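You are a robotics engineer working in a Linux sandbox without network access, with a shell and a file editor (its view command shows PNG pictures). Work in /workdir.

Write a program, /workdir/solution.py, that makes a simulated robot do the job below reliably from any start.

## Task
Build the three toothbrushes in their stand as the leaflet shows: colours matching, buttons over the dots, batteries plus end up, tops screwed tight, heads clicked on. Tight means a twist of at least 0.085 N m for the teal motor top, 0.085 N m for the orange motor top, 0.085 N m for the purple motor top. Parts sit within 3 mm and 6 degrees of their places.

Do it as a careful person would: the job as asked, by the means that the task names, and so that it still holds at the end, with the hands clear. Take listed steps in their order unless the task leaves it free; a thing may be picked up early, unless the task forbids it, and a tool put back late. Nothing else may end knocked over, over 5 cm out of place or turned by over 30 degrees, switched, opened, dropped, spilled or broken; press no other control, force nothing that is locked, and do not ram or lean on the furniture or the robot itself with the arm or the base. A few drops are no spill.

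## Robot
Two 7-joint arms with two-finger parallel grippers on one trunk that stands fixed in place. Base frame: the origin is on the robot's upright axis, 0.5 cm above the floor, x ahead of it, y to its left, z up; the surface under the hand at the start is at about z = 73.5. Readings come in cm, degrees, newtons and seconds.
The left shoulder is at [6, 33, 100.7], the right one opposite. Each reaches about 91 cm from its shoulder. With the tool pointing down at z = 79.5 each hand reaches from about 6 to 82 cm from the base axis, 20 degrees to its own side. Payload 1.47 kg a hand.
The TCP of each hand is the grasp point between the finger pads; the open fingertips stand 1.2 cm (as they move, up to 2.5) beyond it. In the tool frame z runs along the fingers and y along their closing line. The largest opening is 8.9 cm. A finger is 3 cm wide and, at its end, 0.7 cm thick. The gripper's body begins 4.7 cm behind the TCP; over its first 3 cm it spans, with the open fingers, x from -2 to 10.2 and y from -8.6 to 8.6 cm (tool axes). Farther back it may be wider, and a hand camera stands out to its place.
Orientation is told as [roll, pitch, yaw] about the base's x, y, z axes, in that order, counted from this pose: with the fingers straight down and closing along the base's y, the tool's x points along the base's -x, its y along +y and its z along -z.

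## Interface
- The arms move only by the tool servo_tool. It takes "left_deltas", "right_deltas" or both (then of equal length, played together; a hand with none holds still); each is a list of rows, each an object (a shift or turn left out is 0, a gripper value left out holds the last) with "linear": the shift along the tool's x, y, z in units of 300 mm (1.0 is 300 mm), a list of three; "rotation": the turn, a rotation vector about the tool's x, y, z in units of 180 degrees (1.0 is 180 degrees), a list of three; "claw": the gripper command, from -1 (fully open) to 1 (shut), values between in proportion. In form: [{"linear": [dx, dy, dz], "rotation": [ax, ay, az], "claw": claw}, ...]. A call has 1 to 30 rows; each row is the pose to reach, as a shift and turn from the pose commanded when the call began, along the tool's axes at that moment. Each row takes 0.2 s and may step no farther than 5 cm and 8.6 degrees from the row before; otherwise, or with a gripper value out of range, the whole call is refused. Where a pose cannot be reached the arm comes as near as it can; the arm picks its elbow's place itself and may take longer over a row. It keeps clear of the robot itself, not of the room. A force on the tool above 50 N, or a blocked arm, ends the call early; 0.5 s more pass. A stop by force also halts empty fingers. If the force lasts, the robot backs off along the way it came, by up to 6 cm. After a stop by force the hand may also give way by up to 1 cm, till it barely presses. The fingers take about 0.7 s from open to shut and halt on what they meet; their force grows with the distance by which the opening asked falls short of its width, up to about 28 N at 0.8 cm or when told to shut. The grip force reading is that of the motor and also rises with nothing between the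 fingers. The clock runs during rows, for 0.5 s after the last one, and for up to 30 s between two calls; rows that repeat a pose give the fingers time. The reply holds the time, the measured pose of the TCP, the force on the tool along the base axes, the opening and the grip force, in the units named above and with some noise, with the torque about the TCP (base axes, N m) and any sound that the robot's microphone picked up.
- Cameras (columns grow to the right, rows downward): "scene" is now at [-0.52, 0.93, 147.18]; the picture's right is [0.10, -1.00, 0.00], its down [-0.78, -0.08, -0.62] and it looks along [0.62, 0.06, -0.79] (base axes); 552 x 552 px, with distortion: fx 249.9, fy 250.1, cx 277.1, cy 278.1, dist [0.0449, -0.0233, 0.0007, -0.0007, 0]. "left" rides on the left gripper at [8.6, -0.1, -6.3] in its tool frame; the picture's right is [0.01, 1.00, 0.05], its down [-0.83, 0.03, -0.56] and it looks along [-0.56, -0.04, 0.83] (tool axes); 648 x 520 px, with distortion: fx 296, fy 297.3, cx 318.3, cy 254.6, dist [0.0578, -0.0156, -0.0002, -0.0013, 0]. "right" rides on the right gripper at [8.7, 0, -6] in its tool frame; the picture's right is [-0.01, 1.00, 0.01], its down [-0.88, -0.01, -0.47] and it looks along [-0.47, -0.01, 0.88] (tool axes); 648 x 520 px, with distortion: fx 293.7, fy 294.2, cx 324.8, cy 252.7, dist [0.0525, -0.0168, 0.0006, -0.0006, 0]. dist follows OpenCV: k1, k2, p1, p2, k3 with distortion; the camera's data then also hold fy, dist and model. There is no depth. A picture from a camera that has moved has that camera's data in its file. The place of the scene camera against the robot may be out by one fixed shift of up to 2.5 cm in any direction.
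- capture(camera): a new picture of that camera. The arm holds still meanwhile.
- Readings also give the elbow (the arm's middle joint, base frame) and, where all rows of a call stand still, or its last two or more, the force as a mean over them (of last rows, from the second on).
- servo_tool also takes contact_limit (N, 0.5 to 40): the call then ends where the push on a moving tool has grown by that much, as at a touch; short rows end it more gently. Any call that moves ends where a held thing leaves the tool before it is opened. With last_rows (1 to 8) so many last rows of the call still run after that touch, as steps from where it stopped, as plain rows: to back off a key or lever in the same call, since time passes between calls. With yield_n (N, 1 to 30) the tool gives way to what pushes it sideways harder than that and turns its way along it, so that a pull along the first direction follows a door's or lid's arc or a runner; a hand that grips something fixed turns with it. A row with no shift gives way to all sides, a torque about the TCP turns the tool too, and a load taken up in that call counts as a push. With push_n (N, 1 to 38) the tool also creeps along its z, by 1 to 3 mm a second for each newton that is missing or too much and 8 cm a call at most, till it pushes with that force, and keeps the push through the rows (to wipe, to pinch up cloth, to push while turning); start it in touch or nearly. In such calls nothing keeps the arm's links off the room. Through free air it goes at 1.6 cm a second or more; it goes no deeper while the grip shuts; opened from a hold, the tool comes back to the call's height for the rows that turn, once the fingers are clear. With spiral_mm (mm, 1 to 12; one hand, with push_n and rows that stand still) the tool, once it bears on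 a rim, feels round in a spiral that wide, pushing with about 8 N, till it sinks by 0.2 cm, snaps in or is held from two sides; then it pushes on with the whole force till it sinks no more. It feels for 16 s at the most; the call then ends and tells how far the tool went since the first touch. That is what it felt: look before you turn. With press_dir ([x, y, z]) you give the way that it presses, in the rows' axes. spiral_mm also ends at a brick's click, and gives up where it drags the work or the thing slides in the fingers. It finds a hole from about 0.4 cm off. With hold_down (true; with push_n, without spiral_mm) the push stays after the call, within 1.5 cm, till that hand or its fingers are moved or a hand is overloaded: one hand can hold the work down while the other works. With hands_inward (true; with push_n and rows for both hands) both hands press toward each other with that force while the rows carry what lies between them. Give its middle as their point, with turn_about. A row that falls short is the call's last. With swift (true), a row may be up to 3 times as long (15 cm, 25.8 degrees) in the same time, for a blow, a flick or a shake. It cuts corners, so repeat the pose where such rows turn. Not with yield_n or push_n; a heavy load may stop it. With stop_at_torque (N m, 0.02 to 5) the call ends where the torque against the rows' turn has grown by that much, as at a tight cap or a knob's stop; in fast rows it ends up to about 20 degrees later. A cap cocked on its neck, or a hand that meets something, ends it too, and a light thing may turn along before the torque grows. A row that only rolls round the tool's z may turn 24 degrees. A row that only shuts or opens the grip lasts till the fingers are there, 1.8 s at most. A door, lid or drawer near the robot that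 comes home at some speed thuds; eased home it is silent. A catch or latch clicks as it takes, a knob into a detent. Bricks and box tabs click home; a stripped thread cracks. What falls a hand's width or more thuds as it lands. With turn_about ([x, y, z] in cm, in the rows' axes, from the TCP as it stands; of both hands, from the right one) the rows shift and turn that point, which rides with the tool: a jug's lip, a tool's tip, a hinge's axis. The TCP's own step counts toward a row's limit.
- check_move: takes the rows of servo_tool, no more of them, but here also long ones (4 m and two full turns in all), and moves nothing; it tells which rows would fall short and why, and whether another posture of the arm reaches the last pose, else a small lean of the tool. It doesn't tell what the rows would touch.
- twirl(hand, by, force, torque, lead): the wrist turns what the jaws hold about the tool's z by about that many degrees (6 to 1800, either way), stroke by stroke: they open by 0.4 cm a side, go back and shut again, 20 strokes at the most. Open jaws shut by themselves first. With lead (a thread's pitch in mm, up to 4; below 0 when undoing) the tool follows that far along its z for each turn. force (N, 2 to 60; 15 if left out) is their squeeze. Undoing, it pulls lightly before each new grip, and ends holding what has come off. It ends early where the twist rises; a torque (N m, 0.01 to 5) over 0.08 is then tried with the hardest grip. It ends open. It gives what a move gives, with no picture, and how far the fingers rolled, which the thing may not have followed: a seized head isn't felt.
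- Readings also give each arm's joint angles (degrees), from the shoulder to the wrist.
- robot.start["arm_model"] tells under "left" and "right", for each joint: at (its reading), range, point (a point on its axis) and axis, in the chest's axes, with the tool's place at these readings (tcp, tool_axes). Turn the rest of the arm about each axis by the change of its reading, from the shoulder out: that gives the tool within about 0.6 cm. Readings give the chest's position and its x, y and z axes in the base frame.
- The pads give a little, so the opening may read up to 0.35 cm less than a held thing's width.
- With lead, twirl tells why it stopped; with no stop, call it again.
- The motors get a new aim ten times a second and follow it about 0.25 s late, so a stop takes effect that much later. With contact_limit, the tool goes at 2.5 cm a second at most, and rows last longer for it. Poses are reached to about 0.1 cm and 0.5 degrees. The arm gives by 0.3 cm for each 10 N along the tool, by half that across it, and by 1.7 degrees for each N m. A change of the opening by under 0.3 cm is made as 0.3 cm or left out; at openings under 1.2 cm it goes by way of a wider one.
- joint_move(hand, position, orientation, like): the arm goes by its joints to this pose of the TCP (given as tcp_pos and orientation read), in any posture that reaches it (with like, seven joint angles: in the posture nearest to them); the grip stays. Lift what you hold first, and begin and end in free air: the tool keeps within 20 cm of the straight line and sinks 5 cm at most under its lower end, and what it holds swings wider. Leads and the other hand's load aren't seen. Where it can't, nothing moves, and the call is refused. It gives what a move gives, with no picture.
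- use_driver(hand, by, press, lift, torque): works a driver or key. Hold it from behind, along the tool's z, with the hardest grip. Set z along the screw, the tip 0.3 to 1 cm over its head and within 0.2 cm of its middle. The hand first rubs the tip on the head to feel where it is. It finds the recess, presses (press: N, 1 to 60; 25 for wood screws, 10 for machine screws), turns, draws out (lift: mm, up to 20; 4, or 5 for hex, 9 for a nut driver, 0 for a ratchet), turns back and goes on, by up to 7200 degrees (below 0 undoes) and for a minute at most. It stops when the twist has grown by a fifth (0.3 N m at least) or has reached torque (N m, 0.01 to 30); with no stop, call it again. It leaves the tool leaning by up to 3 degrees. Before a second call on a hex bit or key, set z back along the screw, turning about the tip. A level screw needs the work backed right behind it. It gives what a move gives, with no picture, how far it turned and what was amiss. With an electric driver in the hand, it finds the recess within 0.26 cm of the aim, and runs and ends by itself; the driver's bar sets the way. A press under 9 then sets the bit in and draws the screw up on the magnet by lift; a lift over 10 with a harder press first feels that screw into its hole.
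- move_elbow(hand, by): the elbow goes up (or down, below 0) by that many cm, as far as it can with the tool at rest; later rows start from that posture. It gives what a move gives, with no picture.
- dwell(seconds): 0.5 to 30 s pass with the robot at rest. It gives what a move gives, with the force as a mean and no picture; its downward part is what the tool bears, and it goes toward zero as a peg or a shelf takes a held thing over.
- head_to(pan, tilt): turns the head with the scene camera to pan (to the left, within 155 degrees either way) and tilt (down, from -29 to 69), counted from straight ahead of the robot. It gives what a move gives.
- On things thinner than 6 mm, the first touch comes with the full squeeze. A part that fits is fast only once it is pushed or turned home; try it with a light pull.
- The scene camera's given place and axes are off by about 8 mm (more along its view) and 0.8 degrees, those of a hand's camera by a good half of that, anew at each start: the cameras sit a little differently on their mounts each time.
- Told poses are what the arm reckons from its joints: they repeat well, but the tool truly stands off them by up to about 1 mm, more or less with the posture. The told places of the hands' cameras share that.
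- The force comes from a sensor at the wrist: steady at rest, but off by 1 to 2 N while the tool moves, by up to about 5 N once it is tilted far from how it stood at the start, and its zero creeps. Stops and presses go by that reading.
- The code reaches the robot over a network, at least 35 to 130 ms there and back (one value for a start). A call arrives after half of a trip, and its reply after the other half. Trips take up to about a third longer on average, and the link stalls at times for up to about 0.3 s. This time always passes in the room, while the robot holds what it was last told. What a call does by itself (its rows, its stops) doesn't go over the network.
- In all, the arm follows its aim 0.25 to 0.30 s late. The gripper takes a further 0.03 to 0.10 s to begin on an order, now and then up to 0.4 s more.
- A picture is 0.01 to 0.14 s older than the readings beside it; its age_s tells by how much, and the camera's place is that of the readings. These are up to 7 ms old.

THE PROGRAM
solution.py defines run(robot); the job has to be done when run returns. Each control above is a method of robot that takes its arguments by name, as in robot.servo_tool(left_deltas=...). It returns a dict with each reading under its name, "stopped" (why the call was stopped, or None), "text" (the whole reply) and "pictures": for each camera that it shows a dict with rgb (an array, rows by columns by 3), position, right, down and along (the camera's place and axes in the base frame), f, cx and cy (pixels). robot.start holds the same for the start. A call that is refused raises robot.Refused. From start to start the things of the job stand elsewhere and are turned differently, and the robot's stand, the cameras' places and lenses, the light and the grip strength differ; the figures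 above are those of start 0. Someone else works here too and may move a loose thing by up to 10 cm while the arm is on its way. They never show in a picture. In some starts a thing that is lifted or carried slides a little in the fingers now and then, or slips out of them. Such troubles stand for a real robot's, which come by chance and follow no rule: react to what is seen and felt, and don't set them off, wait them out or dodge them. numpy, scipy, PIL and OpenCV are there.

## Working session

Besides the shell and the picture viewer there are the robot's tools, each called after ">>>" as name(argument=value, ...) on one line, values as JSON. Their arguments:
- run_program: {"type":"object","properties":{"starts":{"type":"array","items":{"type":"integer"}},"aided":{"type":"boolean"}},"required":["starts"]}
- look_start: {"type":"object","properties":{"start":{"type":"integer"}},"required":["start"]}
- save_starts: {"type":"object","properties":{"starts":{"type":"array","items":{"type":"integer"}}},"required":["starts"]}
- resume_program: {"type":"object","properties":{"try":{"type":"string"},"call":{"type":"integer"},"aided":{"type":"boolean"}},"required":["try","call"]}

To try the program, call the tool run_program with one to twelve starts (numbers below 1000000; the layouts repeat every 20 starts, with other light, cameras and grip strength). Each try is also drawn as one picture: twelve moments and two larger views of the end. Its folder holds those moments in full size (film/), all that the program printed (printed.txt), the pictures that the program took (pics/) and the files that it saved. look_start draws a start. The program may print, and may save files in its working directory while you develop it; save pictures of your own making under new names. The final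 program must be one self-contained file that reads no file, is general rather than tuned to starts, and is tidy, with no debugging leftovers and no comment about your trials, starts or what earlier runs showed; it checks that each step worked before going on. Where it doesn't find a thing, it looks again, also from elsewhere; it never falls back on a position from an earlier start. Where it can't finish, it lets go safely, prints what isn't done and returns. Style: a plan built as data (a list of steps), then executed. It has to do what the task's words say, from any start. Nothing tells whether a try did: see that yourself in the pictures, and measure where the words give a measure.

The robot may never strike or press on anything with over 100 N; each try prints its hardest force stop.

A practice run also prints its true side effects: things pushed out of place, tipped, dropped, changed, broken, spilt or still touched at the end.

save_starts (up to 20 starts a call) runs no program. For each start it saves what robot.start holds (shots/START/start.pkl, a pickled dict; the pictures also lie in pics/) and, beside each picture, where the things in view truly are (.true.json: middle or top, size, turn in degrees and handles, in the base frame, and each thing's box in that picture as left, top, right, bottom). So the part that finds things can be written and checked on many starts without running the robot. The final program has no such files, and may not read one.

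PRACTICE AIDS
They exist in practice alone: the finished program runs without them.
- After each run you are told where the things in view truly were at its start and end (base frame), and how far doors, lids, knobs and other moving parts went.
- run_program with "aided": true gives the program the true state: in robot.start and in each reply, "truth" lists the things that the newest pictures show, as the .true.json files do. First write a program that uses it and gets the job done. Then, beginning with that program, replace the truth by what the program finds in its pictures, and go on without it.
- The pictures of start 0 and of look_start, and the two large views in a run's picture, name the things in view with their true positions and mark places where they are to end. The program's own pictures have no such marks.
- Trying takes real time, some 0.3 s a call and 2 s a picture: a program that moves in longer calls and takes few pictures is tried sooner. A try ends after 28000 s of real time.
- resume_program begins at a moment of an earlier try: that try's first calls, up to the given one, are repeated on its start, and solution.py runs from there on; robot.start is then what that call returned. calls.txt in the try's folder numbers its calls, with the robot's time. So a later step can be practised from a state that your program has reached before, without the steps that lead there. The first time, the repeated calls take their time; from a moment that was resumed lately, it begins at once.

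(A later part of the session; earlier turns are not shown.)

```bash
cd /workdir && cat src/35_world.py src/40_arm.py
```

```text
# --------------------------------------------------------------------- world

# The share of a thing's edges that has to show for it to count as found, as found on its
# brush (where its neighbours hide much of it), and as still being where it was.
FOUND, FOUND_MOUNTED, STILL_THERE = 0.55, 0.45, 0.3


@dataclass(eq=False)
class Part:
    kind: str
    colour: str  # of the toothbrush that it belongs to
    pose: np.ndarray = None
    facing_known: bool = False
    mounted: bool = False
    screwed: float = 0.0  # the angle by which it was turned on its thread
    clicked: bool = False

    def __str__(self):
        return f"{self.colour} brush's {self.kind}"

    @property
    def paint(self):
        return "green" if self.kind == "battery" else self.colour

    @property
    def has_front(self):
        return self.kind in ("handle", "head")

    @property
    def standing(self):
        return self.pose[2, 2] > 0.8


def filled(*spans):
    """Points that fill a box."""
    return grid(*[np.linspace(low, high, int(1.9 + (high - low) / 1.2)) for low, high in spans])


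def prism(points):
    """Points on the upright prism round a convex piece."""
    low, high = points[:, 2].min(), points[:, 2].max()
    ring = points[(points @ lathe((0, 1))[::4].T).argmax(0)] * [1, 1, 0]
    return np.vstack([ring + [0, 0, z] for z in np.linspace(low, high, 2 + int(high - low))])


class World:
    """What is known of the things on the table."""

    def __init__(self):
        self.table = 73.5  # roughly, until it is measured
        self.scale = 1.0  # the set's size varies by some percent
        self.stand = None
        self.order = COLOURS  # of the dots along the stand's x
        self.leaflet = None  # the middle of its lower edge, with x away from its face
        self.blocks = []
        self.extent = None  # the outline of the area in which the things lie
        self.parts = {(kind, colour): Part(kind, colour) for kind in SHAPES for colour in COLOURS}

    def measures(self, part):
        return Measures(*self.scale * np.array(astuple(MEASURES[part.kind])))

    def socket(self, colour):
        along = SOCKET_PITCH * (self.order.index(colour) - 1)
        return self.stand @ shift(*self.scale * np.array([along, 0, PLATE]))

    def dot(self, colour):
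        return apply(self.socket(colour), [0, -DOT_OFFSET * self.scale, 0])

    def brush(self, colour):
        """The parts mounted so far, from the handle up."""
        return [part for part in self.parts.values() if part.colour == colour and part.mounted]

    def known(self, *but):
        return [part for part in self.parts.values() if part.pose is not None and part not in but]

    def middle(self, part):
        return apply(part.pose, [0, 0, self.measures(part).length / 2])

    def body(self, part):
        return apply(part.pose, self.scale * HULLS[part.kind])

    def pieces(self, part):
        """The part's convex pieces, without what is hidden inside its neighbours."""
        low, high, own = 0, np.inf, self.measures(part)
        if part.mounted:
            low = own.sunk * (part.kind in ("handle", "battery"))
            seats = [self.measures(other).seat - own.seat for other in self.brush(part.colour)[2:]]
            high = min([seat for seat in seats if seat > 0], default=np.inf)
        pieces = [(part.paint if finish == "paint" else finish,
                   np.clip(self.scale * points, [-np.inf, -np.inf, low], [np.inf, np.inf, high]))
                  for finish, points in SHAPES[part.kind]]
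        return [piece for piece in pieces if np.ptp(piece[1][:, 2]) > 0.1]

    def carrier(self, part):
        """The part in or on which this one is mounted."""
        kind = {"battery": "handle", "top": "handle", "head": "top"}.get(part.kind)
        return self.parts.get((kind, part.colour))

    def seat(self, part):
        """The pose at which a part is to end."""
        return self.socket(part.colour) @ shift(z=self.measures(part).seat)

    def collars(self):
        collar = self.scale * lathe((0, 1.8, 1.43), (COLLAR - PLATE, 1.8, 1.43))[::2]
        return [apply(self.socket(colour), collar) for colour in COLOURS]

    def obstacles(self, *but):
        """Points on everything that the hands have to keep clear of."""
        clouds = [np.zeros((0, 3)), *self.blocks]
        if self.leaflet is not None:
            face = filled((0, 0), (-22, 22), (0, 30))
            clouds.append(apply(self.leaflet @ shift(-0.5) @ turn(y=25), face))
        if self.stand is not None:
            plate = filled((-11.5, 11.5), (-4.4, 3.6), (0.5, PLATE))
            clouds += [apply(self.stand, self.scale * plate), *self.collars()]
        clouds += [apply(part.pose, prism(points))
                   for part in self.known(*but) for _, points in self.pieces(part)]
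        return np.vstack(clouds)

    def free_spots(self, part):
        """Spots on the table among the things, with the room round each."""
        spots = grid(np.arange(26, 76, 2), np.arange(-44, 45, 2))
        spots = spots[[cv2.pointPolygonTest(self.extent, spot, False) > 0 for spot in spots]]
        rooms, _ = KDTree(self.obstacles(part)[:, :2]).query(spots)
        return spots[rooms > 3.5], rooms[rooms > 3.5]

    def on_leaflet(self, points):
        """Which points lie in the leaflet or behind it."""
        x, y, z = np.moveaxis(apply(inv(self.leaflet), points), -1, 0)
        return (x > 0.45 * z - 0.5) & (abs(y) < 22 + 0.6 * x)

    def find_stand(self, views):
        """Look for three dots in a row, with the sockets to one side of them."""
        marks = round_marks(views, self.table + PLATE, 0.25)
        spots = {colour: np.reshape([spot for _, name, spot in marks if name == colour], (-1, 3))
                 for colour in COLOURS}
        rows = []
        for order in permutations(COLOURS):
            for first, last in product(spots[order[0]], spots[order[2]]):
                if abs(norm(last - first) / (2 * SOCKET_PITCH) - 1) < 0.13:
                    votes = [(norm(spots[colour] - spot, axis=1) < 0.8).sum()
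                             for colour, spot in zip(order, (first, (first + last) / 2, last))]
                    rows.append((np.prod(votes), order, first, last))
        votes, order, first, last = max(rows, key=lambda row: row[0], default=[0] * 4)
        if not votes:
            return False
        pose = shift(*(first + last) / 2) @ turn(z=heading(last - first))
        plate, ahead, behind = (self.tint(apply(pose, grid((-4, 4), [y], [0])), views)
                                for y in (0, -4, 4))
        if norm(ahead - plate) < norm(behind - plate):
            pose, order = pose @ turn(z=180), order[::-1]
        self.move_stand(pose @ shift(0, DOT_OFFSET * self.scale, -PLATE))
        self.order = order
        return True

    def move_stand(self, pose):
        for part in self.known():
            if part.mounted:
                part.pose = pose @ inv(self.stand) @ part.pose
        self.stand = pose

    def confirm_stand(self, views, *hiding):
        """Refine the stand's pose by its dots; false if they are in sight but not there."""
        dots = [(colour, self.scale * lathe((0, 0.73)) + apply(inv(self.stand), self.dot(colour)))
                for colour in COLOURS]
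        hiding = [*hiding, *self.collars(), *map(self.body, self.known())]
        views = [view.without(hiding) for view in views]
        pose = fit(dots, self.stand, views, np.array([0.3, 0.3, 0, 0, 0, 1]))
        in_sight = sum(len(visible_edges(view, placed(dots, pose))[0]) for view in views)
        dbg('stand', in_sight, support(dots, pose, views), (inv(self.stand) @ pose)[:2, 3], rotvec(inv(self.stand) @ pose)[2], versus_stand(pose, self))  #D
        if support(dots, pose, views) < FOUND:
            return in_sight < 15
        self.move_stand(pose)
        return True

    @staticmethod
    def tint(points, views):
        return np.median([sample(view.signals["white"], view.project(point[None]))
                          for view in views for point in points if view.shows(point)] or [0])

    def calibrate(self, views):
        """Fit the cameras' mounts and the stand's place and size to the dots in the views.

        Gives the views that agree with the result.
        """
        arms, stand = list(dict.fromkeys(view.arm for view in views)), self.stand
        marks = [(view, colour, view.project(spot))
                 for view, colour, spot in round_marks(views, self.table + PLATE, 0.05)
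                 if norm(spot - self.dot(colour)) < 3]

        def misses(values):
            self.stand = stand @ shift(*values[:3]) @ turn(z=values[3])
            self.table, self.scale = self.stand[2, 3], 1 + values[4] / 20
            sags = {}  # each arm also stands a little off its readings
            for arm, (place, axes, sag) in zip(arms, values[5:].reshape(-1, 3, 3)):
                arm.mount, sags[arm] = shift(*place * [0.5, 0.5, 1.4]) @ turn(*axes / 2), sag / 10
            return np.hstack([view.project(self.dot(colour) + sags[view.arm]) - pixel
                              for view, colour, pixel in marks] + [values[5:]])

        values = np.zeros(5 + 9 * len(arms))
        for loss in ("soft_l1", "cauchy"):
            values = least_squares(misses, values, loss=loss).x
        left = norm(misses(values)[:2 * len(marks)].reshape(-1, 2), axis=1)
        return {view for (view, _, _), miss in zip(marks, left) if miss < 1.5}

    def find_leaflet(self, views):
        def paper(view, pixels):
            whiteness = sample(view.signals["white"], pixels) - levels[view.arm]
            return whiteness + 0.2 * abs(edginess(view, pixels))

        levels = {arm: np.median([view.signals["white"] for view in views if view.arm is arm])
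                  for arm in {view.arm for view in views}}
        self.leaflet = shift(z=self.table) @ find_sheet(table_map(views, self.table, paper), 42)

    def find_blocks(self, views):
        """Find the block under the heads, then the other, flat or on its side, by their tops."""
        cells = map_cells(self.table)
        free = ~self.on_leaflet(cells) & (abs(apply(inv(self.stand), cells)) > [13, 5, 1]).any(2)
        flat, raised = ((table_map(views, self.table + level, edginess), width, height)
                        for level, width, height in ((1.4, 5, 2.6), (4.9, 1.8, CLUTTER_HEIGHT)))
        heads = [part for part in self.known() if part.kind == "head"]
        self.blocks = []
        self.dbg = []  #D
        for ways, parts, reach in (([flat], heads, 5), ([flat, raised], self.known(), 30)):
            near = np.any([norm(cells - part.pose[:3, 3], axis=2) < reach for part in parts], axis=0)
            near &= (cells[..., 0] > 30) & (abs(cells[..., 1]) < 52)
            matches = [(*find_rectangle(edges * free, 15, width, near), width, height)
                       for edges, width, height in ways]
            self.dbg += [m[0] for m in matches]  #D
            _, pose, width, height = max(matches, key=lambda match: match[0] + match[3] / 30)
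            box = filled((-8, 8), (-width / 2 - 0.2, width / 2 + 0.2), (0.5, height))
            self.blocks.append(apply(shift(z=self.table) @ pose, box))
            free &= (abs(apply(inv(pose), cells)[..., :2]) > [9, 4]).any(2)

    def guesses(self, part, views):
        """Spots at which the views show the part's colour, each with the poses to try there."""
        def stain(view, pixels):
            signal = view.signals[part.paint]
            return np.maximum(sample(signal, pixels) - max(np.median(signal[::8, ::8]) + 0.04, 0), 0)

        for rest in RESTS[part.kind]:
            rest = self.resting(rest)
            centre = apply(rest, [0, 0, self.measures(part).painted])
            cells, votes = map_cells(centre[2]), table_map(views, centre[2], stain)
            votes = cv2.GaussianBlur(votes, (0, 0), 2) - cv2.GaussianBlur(votes, (0, 0), 8)
            votes *= ~self.on_leaflet(cells) & ~self.taken(cells, part)
            yaws = [0] if abs(rest[2, 2]) > 0.9 and part.kind != "head" else range(0, 360, 30)
            for spot in cells[peaks(votes, 10 if len(yaws) == 1 else 5)]:
                yield spot, [turned_about(spot, yaw, shift(*spot - centre) @ rest) for yaw in yaws]

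    def taken(self, points, part):
        """Which points lie at another part of the same paint."""
        return np.any([norm((points - self.middle(other))[..., :2], axis=-1) < 1.5
                       for other in self.known(part) if other.paint == part.paint], axis=0)

    def resting(self, rest):
        return frame(rest[:3, :3], rest[:3, 3] * self.scale + [0, 0, self.table])

    def search(self, part, views):
        """Look for a loose part anywhere in the views; true if it is there."""
        pieces, results = self.pieces(part), [(FOUND, None)]
        for spot, poses in self.guesses(part, views):
            around = spot + grid((-1, 1), (-1, 1), [0])
            near = sorted((view for view in views if view.shows(around).all()),
                          key=lambda view: norm(view.place - spot))[:4]
            if near:
                for pose in sorted(poses, key=lambda pose: -support(pieces, pose, near, 7))[:2]:
                    pose = fit(pieces, pose, near, self.slack(part, 1), (12, 8, 5, 3, 2))
                    if not self.taken(apply(pose, [0, 0, self.measures(part).length / 2]), part):
                        results.append((support(pieces, pose, near), pose))
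        self.dbg = sorted([r[0] for r in results[1:]])[::-1]  #D
        self.dbg2 = results[1:]  #D
        part.pose = max(results, key=lambda result: result[0])[1]
        part.facing_known = False
        return part.pose is not None

    @staticmethod
    def slack(part, across):
        """How far a resting part may be off: heads stand on a block of uncertain height."""
        return np.array([across, across, 0.15 if part.kind == "head" else 0.04, 0, 0, 20])

    def find_things(self, views):
        self.find_leaflet(views)
        for part in self.parts.values():
            if part.pose is None:
                self.search(part, views)
        self.find_blocks(views)
        points = self.obstacles()
        self.extent = cv2.convexHull(np.float32(points[points[:, 2] < self.table + 2, :2]))

    def clear_views(self, part, views, *hiding):
        """The views without the things that stand between the camera and a part."""
        def nearer(view):
            far = norm((self.middle(part) - view.place)[:2]) - 1
            return [self.body(other) for other in self.known(part)
                    if norm((self.middle(other) - view.place)[:2]) < far]

        return [view.without([*hiding, *nearer(view)]) for view in views]

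    def still_there(self, part, view, *hiding):
        pieces, (view,) = self.pieces(part), self.clear_views(part, [view], *hiding)
        hidden = len(visible_edges(view, placed(pieces, part.pose))[0]) < 25
        dbg('there', part, hidden, support(pieces, part.pose, [view], 4), versus(part, part.pose, self))  #D
< truncated lines 306-404 >
... 0] * (step < tidy_steps)
            rest = error[..., None] - jacobian @ pull[..., None]
            damped = jacobian @ jacobian.mT + 0.3 * np.eye(6)
            change = np.degrees(pull + (jacobian.mT @ np.linalg.solve(damped, rest))[..., 0])
            postures += change / np.maximum(1, abs(change).max(1, keepdims=True) / 25)
            if step < tidy_steps:
                postures[:, 6] = wrap(postures[:, 6])
            postures[:, :6] = np.clip(postures, self.low, self.high)[:, :6]
        return postures, (norm(error, axis=1) < 0.05) & (abs(postures[:, 6]) < self.high[6])

    def solve(self, goals):
        """The most natural posture for each goal, and which goals are in reach."""
        wrists = [(0, 50), (75, 50), (-75, 50), (0, -35)]
        goals = np.repeat(goals, len(wrists), axis=0)
        seeds = np.tile([0.0, 20, 0, 110, 0, 0, 0], (len(goals), 1))
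        seeds[:, 0] = heading((goals[:, :3, 3] - self.shoulder).T) * self.axes[0, 2]
        seeds[:, 4:6] = wrists * (len(goals) // len(wrists))
        roll = self.forward(seeds)[0][:, :3, :3].mT @ goals[:, :3, :3]
        roll = heading([roll[:, 0, 0] + roll[:, 1, 1], roll[:, 1, 0] - roll[:, 0, 1]])
        seeds[:, 6] = roll * np.sign(self.axes[6] @ self.tool[:3, 2])
        postures, reached = self.follow(seeds, goals, tidy_steps=20)
        cost = np.where(reached, abs(postures) @ [0, 0, 1, 0, 0.2, 0, 0.1], np.inf)
        best = cost.reshape(-1, len(wrists)).argmin(1) + np.arange(0, len(goals), len(wrists))
        return postures[best], reached[best] & (abs(postures[best, 2]) < 70)


def hand_boxes(gap):
    """The gripper as boxes (low and high corner) in the tool's frame; the pads come first."""
    half = gap / 2
    tip = np.sqrt(5.5 ** 2 - (half - 0.9) ** 2) - 3  # the fingers swing on 5.5 cm links
    boxes = []
    for width, inner, outer, back, front in [(PAD, 0, 0.7, 4, 0), (0.85, 0.7, 1.4, 4, 0.5),
                                             (1.5, 0, 2.7, 5.6, 3.8), (1.5, 0, 5.4, 8.5, 5.3)]:
        boxes.append([(-width, half + inner, tip - back), (width, half + outer, tip - front)])
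        boxes.append([(-width, -half - outer, tip - back), (width, -half - inner, tip - front)])
    return np.array(boxes + [
        [(-3, -5.8, -7.5), (3, 5.8, -4.6)],  # palm
        [(-4, -6.5, -16), (4, 6.5, -7.5)],  # body
        [(-5.5, -2.2, -12.5), (8, 2.2, -8)],  # plug and camera bracket
        [(7, -2.4, -10.7), (11.9, 2.4, -5.7)],  # camera
    ])


def hand_clearance(tools, boxes, obstacles):
    """For each pose of the tool, the distance from its boxes to the nearest obstacle point."""
    middles, halves = boxes.mean(1), (boxes[:, 1] - boxes[:, 0]) / 2
    clearances = []
    for tool in tools:
        near = apply(inv(tool), obstacles[norm(obstacles - tool[:3, 3], axis=1) < 22])
        outside = np.maximum(abs(near[:, None] - middles) - halves, 0)
        clearances.append(norm(outside, axis=2).min(initial=5))
    return np.array(clearances)


def lowest(tools, boxes):
    """For each pose of the tool, the height of the lowest corner of its boxes."""
    tools = np.reshape(tools, (-1, 4, 4))
    up, halves = tools[:, 2, :3], (boxes[:, 1] - boxes[:, 0]) / 2
    return (up @ boxes.mean(1).T - abs(up) @ halves.T).min(1) + tools[:, 2, 3]


class Arm:
    """One arm with its gripper and its camera."""

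    def __init__(self, link, side, world):
        self.link, self.side, self.world = link, side, world
        chest = frame(np.transpose(link.state["chest axes"]), link.state["chest position"])
        self.chain = Chain(link.state["arm_model"][side], chest)
        self.outward = np.sign(self.chain.shoulder[1])
        self.berth = self.chain.shoulder + [28, 16 * self.outward, 1]
        self.aim = self.pose  # the commanded pose, which rows count from
        self.mount = np.eye(4)  # corrects the told place and axes of the camera
        self.held = None  # the part between the fingers
        self.hold = None  # its pose in the tool's frame
        self.hold_view = None  # shows it there
        self.hold_gap = 0.0
        self.failed = []  # poses of the tool that did not work out

    def read(self, name):
        return self.link.state[f"{self.side}_{name}"]

    @property
    def pose(self):
        rotation = Rotation.from_euler("xyz", self.read("orientation"), degrees=True)
        return frame(rotation.as_matrix(), self.read("tcp_pos")) @ DOWN

    @property
    def posture(self):
        return np.array(self.read("joint angles"))

    @property
    def gap(self):
        return self.read("finger_gap")

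    @property
    def still_holds(self):
        return self.held is not None and abs(self.gap - self.hold_gap) < 0.5

    def over(self, tool):
        """How much higher the hand is than this pose."""
        return self.pose[2, 3] - tool[2, 3]

    def distance(self, point):
        return norm(point[:2] - self.chain.shoulder[:2])

    def bearing(self, point):
        return heading(point[:2] - self.chain.shoulder[:2])

    def boxes(self):
        """The gripper as it is now, with what it holds."""
        if not self.held:
            return hand_boxes(self.gap)
        points = apply(self.hold, self.world.scale * HULLS[self.held.kind])
        return np.vstack([hand_boxes(self.gap), [[points.min(0), points.max(0)]]])

    def clearance(self, postures, boxes, obstacles):
        """For each posture, how far hand, wrist and forearm keep from the obstacles."""
        tools, points, axes = self.chain.forward(np.array(postures))
        tcp, along, wrist = tools[:, :3, 3], tools[:, :3, 2], points[:, 5]
        clearances = hand_clearance(tools, boxes, obstacles)
        for start, end, radius in [(tcp - 18 * along, tcp - 25 * along, 5.0),
                                   (wrist - 3 * axes[:, 5], wrist + 3 * axes[:, 5], 5.5),
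                                   (wrist, points[:, 3], 5.5)]:
            span, offsets = (end - start)[:, None], obstacles[::3] - start[:, None]
            share = np.clip((offsets * span).sum(2) / (span ** 2).sum(2), 0, 1)
            to_things = norm(offsets - share[..., None] * span, axis=2).min(1, initial=20)
            to_table = np.minimum(start[:, 2], end[:, 2]) - self.world.table
            clearances = np.minimum(clearances, np.minimum(to_things, to_table) - radius)
        return clearances

    def rate(self, tools, boxes, obstacles, lift=0.0):
        """How awkward each pose of the tool is (infinite if impossible), and the postures above."""
        tools = np.reshape(tools, (-1, 4, 4))
        costs, postures = np.full(len(tools), np.inf), np.zeros((len(tools), 7))
        likely = ((norm(tools[:, :3, 3] - 28 * tools[:, :3, 2] - self.chain.shoulder, axis=1) < 72)
                  & (lowest(tools, boxes[:4]) > self.world.table + 0.1)
                  & (lowest(tools, boxes[4:]) > self.world.table + 0.8))
        if likely.any():
            low, reached = self.chain.solve(tools[likely])
            high, lifted = self.chain.follow(low, shift(z=lift) @ tools[likely])
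            room = np.minimum(*(self.clearance(end, boxes, obstacles) for end in (low, high)))
            spare = np.minimum(high - self.chain.low, self.chain.high - high).min(1)
            straight_wrist = np.minimum(abs(low[:, 5]), abs(high[:, 5]))
            cost = (np.maximum(2 - room, 0) ** 2 + np.maximum(1 - spare / 15, 0)
                    + np.maximum(2 - straight_wrist / 10, 0) + abs(high[:, 2]) / 60)
            costs[likely] = np.where(reached & lifted & (room > 0.25), cost, np.inf)
            postures[likely] = high
        for tool in self.failed:
            costs += 3 * (abs((tools - tool)[:, :3] / [0.3, 0.3, 0.3, 9]).max((1, 2)) < 1)
        return costs, postures

    def travel(self, goal, posture=None):
        """Go through free air to a pose, rising as far as the things on the way demand."""
        self.failed.append(goal)
        if posture is None:
            (posture,), (reached,) = self.chain.solve([goal])
            if not reached:
                raise Setback(f"a pose is out of the {self.side} hand's reach")
        for floor in (HEADROOM, 13, 17, 21, 25, 30):
            up, down = self.ascent(self.posture, floor), self.ascent(posture, floor)[::-1]
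            if self.is_free(up[-1], down[0]):
                break
        else:
            raise Setback(f"the {self.side} hand has no free way")
        stops = [stop for start, end in pairwise(up + down) for stop in self.legs(start, end)]
        for stop in stops[:-1]:
            self.hop(stop)
        self.hop(posture, goal)
        self.failed.pop()

    def hop(self, posture, tool=None, splits=4):
        """Move by the joints; where the robot finds no way, in two halves."""
        if tool is None:
            (tool,) = self.chain.forward(posture[None])[0]
        angles = Rotation.from_matrix((tool @ DOWN)[:3, :3]).as_euler("xyz", degrees=True)
        try:
            reply = self.link("joint_move", hand=self.side, position=tool[:3, 3].tolist(),
                              orientation=angles.tolist(), like=posture.tolist())
        except Setback:
            if not splits:
                raise
            self.hop((self.posture + posture) / 2, None, splits - 1)
            self.hop(posture, tool, splits - 1)
            return
        self.aim = self.pose if reply["stopped"] else tool
        if reply["stopped"]:
            raise Setback(f"the arm {reply['stopped']}")

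    def height(self, tools):
        """How far the hand and its load are over the table."""
        return lowest(tools, self.boxes()).min() - self.world.table

    def ascent(self, posture, floor):
        """Postures that lift the hand this high: straight up while it can, then by the shoulder."""
        postures, (tool,) = [posture], self.chain.forward(posture[None])[0]
        rises = np.arange(floor - self.height(tool), 0.8, -1)
        if len(rises):
            lifted, reached = self.chain.follow([posture] * len(rises),
                                                [shift(z=rise) @ tool for rise in rises])
            postures += list(lifted[reached][:1])
            lacking = rises[0] - rises[reached].max(initial=0)
            if lacking:
                postures.append(postures[-1] - [0, lacking, 0, 0, 0, 0, 0])
        return postures

    def is_free(self, start, end):
        path = np.linspace(start, end, 3 + int(abs(end - start).max() / 2.5))
        height = self.height(self.chain.forward(path)[0])
        room = self.clearance(path, self.boxes(), self.world.obstacles())
        return height > CLUTTER_HEIGHT - 0.3 and room.min() > TRAVEL_MARGIN

    def legs(self, start, end):
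        """Split a move so that the tool stays near the chord of each leg."""
        track = self.chain.forward(np.linspace(start, end, 11))[0][:, :3, 3]
        bulge = norm(track - np.linspace(track[0], track[-1], 11), axis=1).max()
        sag = track[[0, -1], 2].min() - track[:, 2].min()
        if bulge < 12 and sag < 3:
            return [end]
        return self.legs(start, (start + end) / 2) + self.legs((start + end) / 2, end)

    def servo(self, rows, **options):
        return self.link("servo_tool", **{f"{self.side}_deltas": rows}, **options)

    def slide(self, goal, step=2.0, **options):
        """Go to a nearby pose in a straight line; true if something stopped the hand."""
        move = inv(self.aim) @ goal
        linear, rotation = move[:3, 3], rotvec(move)
        if norm(rotation) < 0.4:  # finer than the arm can turn
            rotation = np.zeros(3)
        count = int(np.clip(np.ceil(max(norm(linear) / step, norm(rotation) / 5)), 1, 30))
        rows = [{"linear": (linear * share / 30).tolist(),
                 "rotation": (rotation * share / 180).tolist()}
                for share in np.arange(1, count + 1) / count]
        stopped = self.servo(rows, **options)["stopped"]
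        self.aim = self.pose if stopped else self.aim @ shift(*linear) @ turn(*rotation)
        return bool(stopped) or norm(self.aim[:3, 3] - self.pose[:3, 3]) > 0.5

    def rise(self, height):
        self.slide(shift(z=height) @ self.aim, step=1.0)

    def nudge(self):
        """Push down lightly."""
        self.servo([{"linear": [0, 0, 0]}] * 8, push_n=10, press_dir=(-self.aim[2, :3]).tolist())
        self.aim = self.pose

    def press(self, force, depth):
        """Press down step by step, keeping to the vertical, till something clicks; true if so."""
        start, clicks, idle = self.pose, self.link.clicks, self.read("wrist_force")[2]
        upright = start
        for _ in range(16):
            lacking = force + idle - self.read("wrist_force")[2]
            if self.link.clicks > clicks or lacking < 2 or (start - upright)[2, 3] > depth:
                break
            step = np.clip(lacking * GIVE, 0.12, 0.3)
            self.slide(shift(z=-step) @ upright @ inv(self.pose) @ self.aim, step=0.1)
            upright = shift(z=(self.pose - start)[2, 3]) @ start
            dbg('press', (self.pose - start)[:3, 3], rotvec(self.pose @ inv(start)), self.read('wrist_force'), self.link.clicks > clicks)  #D
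        self.slide(upright, step=0.2)
        return self.link.clicks > clicks

    def swing(self, point, angle, step, **options):
        """Turn about the vertical through a point, along a thread; gives the angle turned."""
        start, up = self.pose, self.aim[2, :3]
        angles = np.linspace(0, angle, 1 + int(np.ceil(abs(angle) / step)))[1:]
        rows = [{"linear": (up * THREAD_PITCH * part / 360 / 30).tolist(),
                 "rotation": (up * part / 180).tolist()} for part in angles]
        reply = self.servo(rows, turn_about=apply(inv(self.aim), point).tolist(), **options)
        goal = shift(z=THREAD_PITCH * angle / 360) @ turned_about(point, angle, self.aim)
        self.aim = self.pose if reply["stopped"] else goal
        return rotvec(self.pose @ inv(start))[2]

    def twist(self, foot):
        """The torque about the vertical, in N m, of a gripped thing that stands at this point.

        It is taken about the line from there to the sensor, on which stray forces have no lever.
        """
        self.link("dwell", seconds=0.5)
        lever, line = (self.pose[:3, 3] - foot) / 100, apply(self.pose, SENSOR) - foot
        return (self.read("ft_torque") + np.cross(lever, self.read("wrist_force"))) @ line / line[2]

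    def set_gap(self, gap):
        self.servo([{"claw": 1 - 2 * min(gap, MAX_GAP) / MAX_GAP}])

    def look(self):
        """A picture by the hand's camera, once the arm has come to rest."""
        self.link("dwell", seconds=0.5)
        return View(self.link("capture", camera=self.side)["pictures"][self.side], self)

    @property
    def parked(self):
        return norm(self.pose[:3, 3] - self.berth) < 3

    def park(self):
        if not self.parked:
            self.travel(shift(*self.berth) @ turn(z=self.bearing(self.berth) + 180) @ DOWN)
```

```bash
cd /workdir && cat src/50_planning.py src/90_run.py
```

```text
# ------------------------------------------------------------------ planning

LIFT = 6.5  # how far over a resting part the hand comes and goes
OPENING = 1.5  # how much wider than a part the fingers open
LOOKING_GAP = 6.0
DETOUR = 2.0  # the cost of setting a part down on the way
LEANS = (0, 15, 30, 45, 55, 65, 75, 85, 98, 110, 125)  # of the fingers from a part's axis


@dataclass
class Grip:
    """A way for a hand to hold a part."""
    arm: Arm
    lean: float  # above 0 the camera is on the side of the part's tip
    grasp: np.ndarray  # the tool's pose in the part's frame
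    width: float  # of the part between the pads
    cost: float
    pose: np.ndarray = None  # of the part
    lift: float = 0.0
    posture: np.ndarray = None  # of the arm, that much higher
    before: "Grip" = None  # the same grip where the part was before

    @property
    def hover(self):
        return shift(z=self.lift) @ self.pose @ self.grasp


def cheapest(grips, count):
    """The best grips, no two of them with the same hand and lean."""
    best = {}
    for grip in sorted(grips, key=lambda grip: grip.cost):
        best.setdefault((grip.arm, grip.lean), grip)
    return list(best.values())[:count]


class Planner:
    """Chooses grips, places to set parts down, and places to look from."""

    def __init__(self, world, arms):
        self.world, self.arms = world, arms

    def grips(self, part, rest):
        """The ways to take hold of a part that rests like this."""
        size, standing = self.world.measures(part), rest[2, 2] > 0.8
        pads = hand_boxes(size.width + OPENING)[:4]
        leans = {side * lean for lean in LEANS for side in (1, -1) if lean < 70 or not standing}
        sides = [(turn(z=spin), 0) for spin in range(0, 360, 15)]
        if part.kind == "head":  # by its flats; off the pads' middle where its neighbour is near
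            sides = [(shift(y=-0.42) @ turn(z=spin) @ shift(off), abs(off) + 0.7 * (spin % 180 == 0))
                     for spin, off in product(range(0, 360, 90), (0, -0.7, 0.7) if standing else [0])]
        for lean, (side, extra) in product(sorted(leans), sides):
            sine = np.sin(np.radians(lean))
            height = size.grip_standing + PAD * abs(sine) if standing else size.grip_lying
            tips = shift(-sine, 0, height) @ turn(y=lean) @ DOWN @ shift(z=-TIP)
            cost = abs(lean) / 20 + extra
            if not standing:
                upward = (rest @ side)[2, 0] * np.sign(lean)
                if upward < 0.95:
                    continue
                short = self.world.table + 0.25 - lowest([rest @ side @ tips], pads)[0]
                tips = shift(np.sign(lean) * short / upward) @ tips
                cost = abs(abs(lean) - 70) / 40 + 0.5 * (lean < 0) + 5 * abs((rest @ side)[2, 1])
            yield from (Grip(arm, lean, side @ tips, size.width, cost) for arm in self.arms)

    def end_grips(self, part):
        """Grips by both ends, to take a lying part out of a narrow lane."""
        length = self.world.measures(part).length
        for arm, lean, side in product(self.arms, (0, -15, 15), (-90, 90)):
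            tool = (shift(*self.world.middle(part)) @ turn(z=heading(part.pose[:, 2]) + side)
                    @ turn(y=lean) @ DOWN)
            tool[2, 3] += self.world.table + 0.2 - lowest(tool, hand_boxes(length))[0]
            yield Grip(arm, lean, inv(part.pose) @ tool, length, 4 + abs(lean) / 15)

    def at(self, part, grips, poses, seated=False, lift=LIFT):
        """Those of the grips that are possible with the part at any of the poses."""
        obstacles = self.world.obstacles(part, *self.world.brush(part.colour) * seated)
        groups, possible = {}, []
        for grip, pose in product(grips, poses):
            groups.setdefault((grip.arm, grip.width), []).append((grip, pose))
        for (arm, width), pairs in groups.items():
            rated = arm.rate([pose @ grip.grasp for grip, pose in pairs],
                             hand_boxes(width + OPENING), obstacles, lift)
            possible += [replace(grip, cost=grip.cost + cost, pose=pose, lift=lift, posture=posture,
                                 before=grip)
                         for (grip, pose), cost, posture in zip(pairs, *rated) if cost < np.inf]
        return possible

    def at_seat(self, part, grips):
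        seats = spun(self.world.seat(part), 360 if part.has_front else 15)
        grips = [grip for grip in grips if grip.width == self.world.measures(part).width]
        return self.at(part, grips if part.has_front else cheapest(grips, 40), seats, seated=True,
                       lift=self.world.measures(part).sunk + 2)

    def spots(self, part, start):
        """Some roomy spots on the way to the stand, if possible in reach of both hands."""
        spots, rooms = self.world.free_spots(part)
        way = norm(spots - start[:2], axis=1) + norm(spots - self.world.stand[:2, 3], axis=1)
        far = np.max([norm(spots - arm.chain.shoulder[:2], axis=1) for arm in self.arms], axis=0)
        chosen = []
        for spot in spots[np.argsort(way / 20 - np.minimum(rooms, 9) + np.maximum(far - 60, 0) / 2)]:
            if all(norm(spot - other) > 7 for other in chosen):
                chosen.append(spot)
        return chosen[:8]

    def stopovers(self, part, rest, start):
        """Poses at which to set a part down so that it rests like this, the best first."""
        middle = apply(rest, [0, 0, self.world.measures(part).length / 2]) * [1, 1, 0]
        return [shift(*spot) @ turn(z=yaw) @ shift(*-middle) @ rest
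                for spot in self.spots(part, start) for yaw in range(0, 360, 45)]

    def picks(self, part):
        grips = [*self.grips(part, part.pose), *([] if part.standing else self.end_grips(part))]
        return self.at(part, grips, [part.pose])

    def blocker(self, part):
        """The loose neighbour that has to make way before a hand can take a part, if any."""
        def distance(other):
            return norm(self.world.body(other) - self.world.middle(part) - [0, 0, 7], axis=1).min()

        loose = [other for other in self.world.known(part) if not other.mounted]
        return None if self.picks(part) else min(loose, key=distance, default=None)

    def route(self, part, aside=False):
        """The grip with which to put a part down next, and whether that is at its seat."""
        picks, ways = self.picks(part), []
        ready = part.kind == "top" or part.standing and (part.facing_known or not part.has_front)
        if ready and not aside:
            ways = [(grip.cost + abs(grip.posture - grip.before.posture).max() / 300, grip, True)
                    for grip in self.at_seat(part, picks)]
        for rest in [self.world.resting(UPRIGHT)] + [part.pose] * (not part.standing):
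            if any(cost < DETOUR + 1 for cost, _, _ in ways):
                break
            poses = self.stopovers(part, rest, part.pose[:3, 3])
            onward = self.grips(part, rest)
            if rest[2, 2] > 0.8 or part.kind == "top":
                onward = self.at_seat(part, onward)
            else:
                onward = [replace(grip, cost=3 * DETOUR) for grip in onward if grip.lean == 65]
            firsts, seconds = (self.at(part, cheapest(grips, 4), poses) for grips in (picks, onward))
            for rank, pose in enumerate(poses):
                rest_cost = min((grip.cost for grip in seconds if grip.pose is pose), default=50)
                ways += [(DETOUR + grip.cost / 2 + rest_cost + rank / 60, grip, False)
                         for grip in firsts if grip.pose is pose]
        if not ways:
            raise Setback(f"no hand can take the {part}")
        dbg('route', part, [(round(c, 1), g.arm.side, g.lean, f, g.pose[:2, 3]) for c, g, f in [min(ways, key=lambda way: way[0])]])  #D
        return min(ways, key=lambda way: way[0])[1:]

    def way_out(self, arm):
        """The grip with which a hand can set down what it holds."""
        grip = Grip(arm, 0, inv(arm.hold), arm.gap, 0)
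        for rest in RESTS[arm.held.kind]:
            poses = self.stopovers(arm.held, self.world.resting(rest), arm.pose[:3, 3])
            if grips := self.at(arm.held, [grip], poses):
                return cheapest(grips, 1)[0]
        raise Setback(f"there is no place to set the {arm.held} down")

    def on_brush(self, part):
        """The possible grips on the uppermost part of a brush."""
        size, poses = self.world.measures(part), [part.pose if part.has_front else self.world.seat(part)]
        lift = size.length - size.grip_standing + 1.2
        if grips := self.at(part, self.grips(part, UPRIGHT), poses, seated=True, lift=lift):
            return grips
        raise Setback(f"no hand gets at the {part}")

    def stroke(self, top):
        """A grip on a mounted top from which the hand can screw it down, and by what angle."""
        ring = {(grip.arm, grip.lean, round(heading(grip.grasp[:, 1]) / 15) % 24): grip
                for grip in self.on_brush(top)}
        strokes = []
        for (arm, lean, index), first in ring.items():
            last, worst = first, first.cost
            for count in range(1, 11):
                grip = ring.get((arm, lean, (index - count) % 24))
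                if grip is None or abs(grip.posture - last.posture).max() > 45:
                    break
                last, worst = grip, max(worst, grip.cost)
                strokes.append((worst + 12 / count, first, 15 * count))
        if not strokes:
            raise Setback(f"no hand can turn the {top}")
        return min(strokes, key=lambda stroke: stroke[0])[1:]

    def stance(self, arms, options, gap, headroom):
        """The best of some poses for a hand, each with its cost: (arm, tool, posture) or None."""
        least, best = np.inf, None
        for arm in arms:
            boxes = arm.boxes() if arm.held else np.vstack([hand_boxes(gap), hand_boxes(0)])
            choices = [(tool, extra + 0.7 * arm.parked) for tool, extra in options(arm)
                       if lowest(tool, boxes) > self.world.table + headroom]
            for batch in batched(sorted(choices, key=lambda choice: choice[1]), 20):
                tools, extras = zip(*batch)
                if extras[0] < least:
                    costs, postures = arm.rate(tools, boxes, self.world.obstacles())
                    for cost, tool, posture in zip(costs + extras, tools, postures):
                        if cost < least:
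                            least, best = cost, (arm, tool, posture)
        return best

    def vantage(self, point, azimuth):
        """A stance from which a camera looks at a point from about this side."""
        def options(arm):
            for lean, yaw in product((0, 15, 30, 45), range(0, 360, 30)):
                tool = turn(z=arm.bearing(point)) @ turn(y=-lean) @ turn(z=yaw) @ DOWN
                for aside, slant in product(range(-90, 91, 30), (40, 25)):
                    ray = (turn(z=azimuth + aside) @ turn(y=slant))[:3, 2]
                    off = np.degrees(np.arccos(-ray @ tool[:3, :3] @ SIGHT))
                    for distance in (17, 20, 24, 29) * int(off < 22):
                        yield (shift(*point + distance * ray) @ tool @ shift(*-LENS),
                               (lean + off + 2 * abs(aside) - 2 * slant + 4 * distance) / 40)

        arms = [arm for arm in self.arms if arm.held] or self.arms
        return self.stance(arms, options, LOOKING_GAP, HEADROOM)


# ------------------------------------------------------------------- the plan

ATTEMPTS = 4


@dataclass
class Step:
    words: str
    action: callable
    arguments: tuple = ()


PREPARATION = [Step("survey the table", Assembler.survey),
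               Step("calibrate the cameras on the stand", Assembler.calibrate),
               Step("find the parts", Assembler.find_things)]
LET_GO = Step("let go", Assembler.free_hands)
WITHDRAW = Step("take the hands clear", Assembler.withdraw)

# The leaflet's stages; each is done for all three brushes before the next.
STAGES = [[("stand the {} in its socket", Assembler.mount, "handle")],
          [("put the {} in, plus end up", Assembler.mount, "battery")],
          [("set the {} on", Assembler.mount, "top"),
           ("screw the {} tight", Assembler.tighten, "top"),
           ("turn the button of the {} over its dot", Assembler.square, "handle")],
          [("set the {} on", Assembler.mount, "head"),
           ("click the {} home", Assembler.click, "head")],
          [("see that the button of the {} is still over its dot",
            partial(Assembler.square, tolerance=4.5), "handle")]]


def assembly_plan(world):
    """The steps for all brushes, the farthest first so that no hand reaches over a taller one."""
    colours = sorted(COLOURS, key=lambda colour: -world.socket(colour)[0, 3])
    return [Step(words.format(world.parts[kind, colour]), action, (world.parts[kind, colour],))
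            for stage in STAGES for colour in colours for words, action, kind in stage]


def attempt(assembler, step):
    """Try a step a few times; true once it is done."""
    for repeat in range(ATTEMPTS):
        try:
            if repeat:
                assembler.free_hands()
            step.action(assembler, *step.arguments)
            return True
        except Setback as setback:
            dbg('SETBACK', setback)  #D
            print(f"Could not {step.words}: {setback}.")
    return False


def execute(assembler, plan):
    """Do the steps in their order; gives those that are left undone."""
    for index, step in enumerate(plan):
        checkpoint(assembler, step)  #D
        if not attempt(assembler, step):
            attempt(assembler, LET_GO)
            return plan[index:]
    return []


def run(robot):
    assembler = Assembler(robot)
    if resumed(assembler): return execute(assembler, resumed(assembler))  #D
    undone = execute(assembler, PREPARATION) or execute(assembler, assembly_plan(assembler.world))
    undone += execute(assembler, [WITHDRAW])
    print("Not done: " + "; ".join(step.words for step in undone) if undone else "All done.")
```

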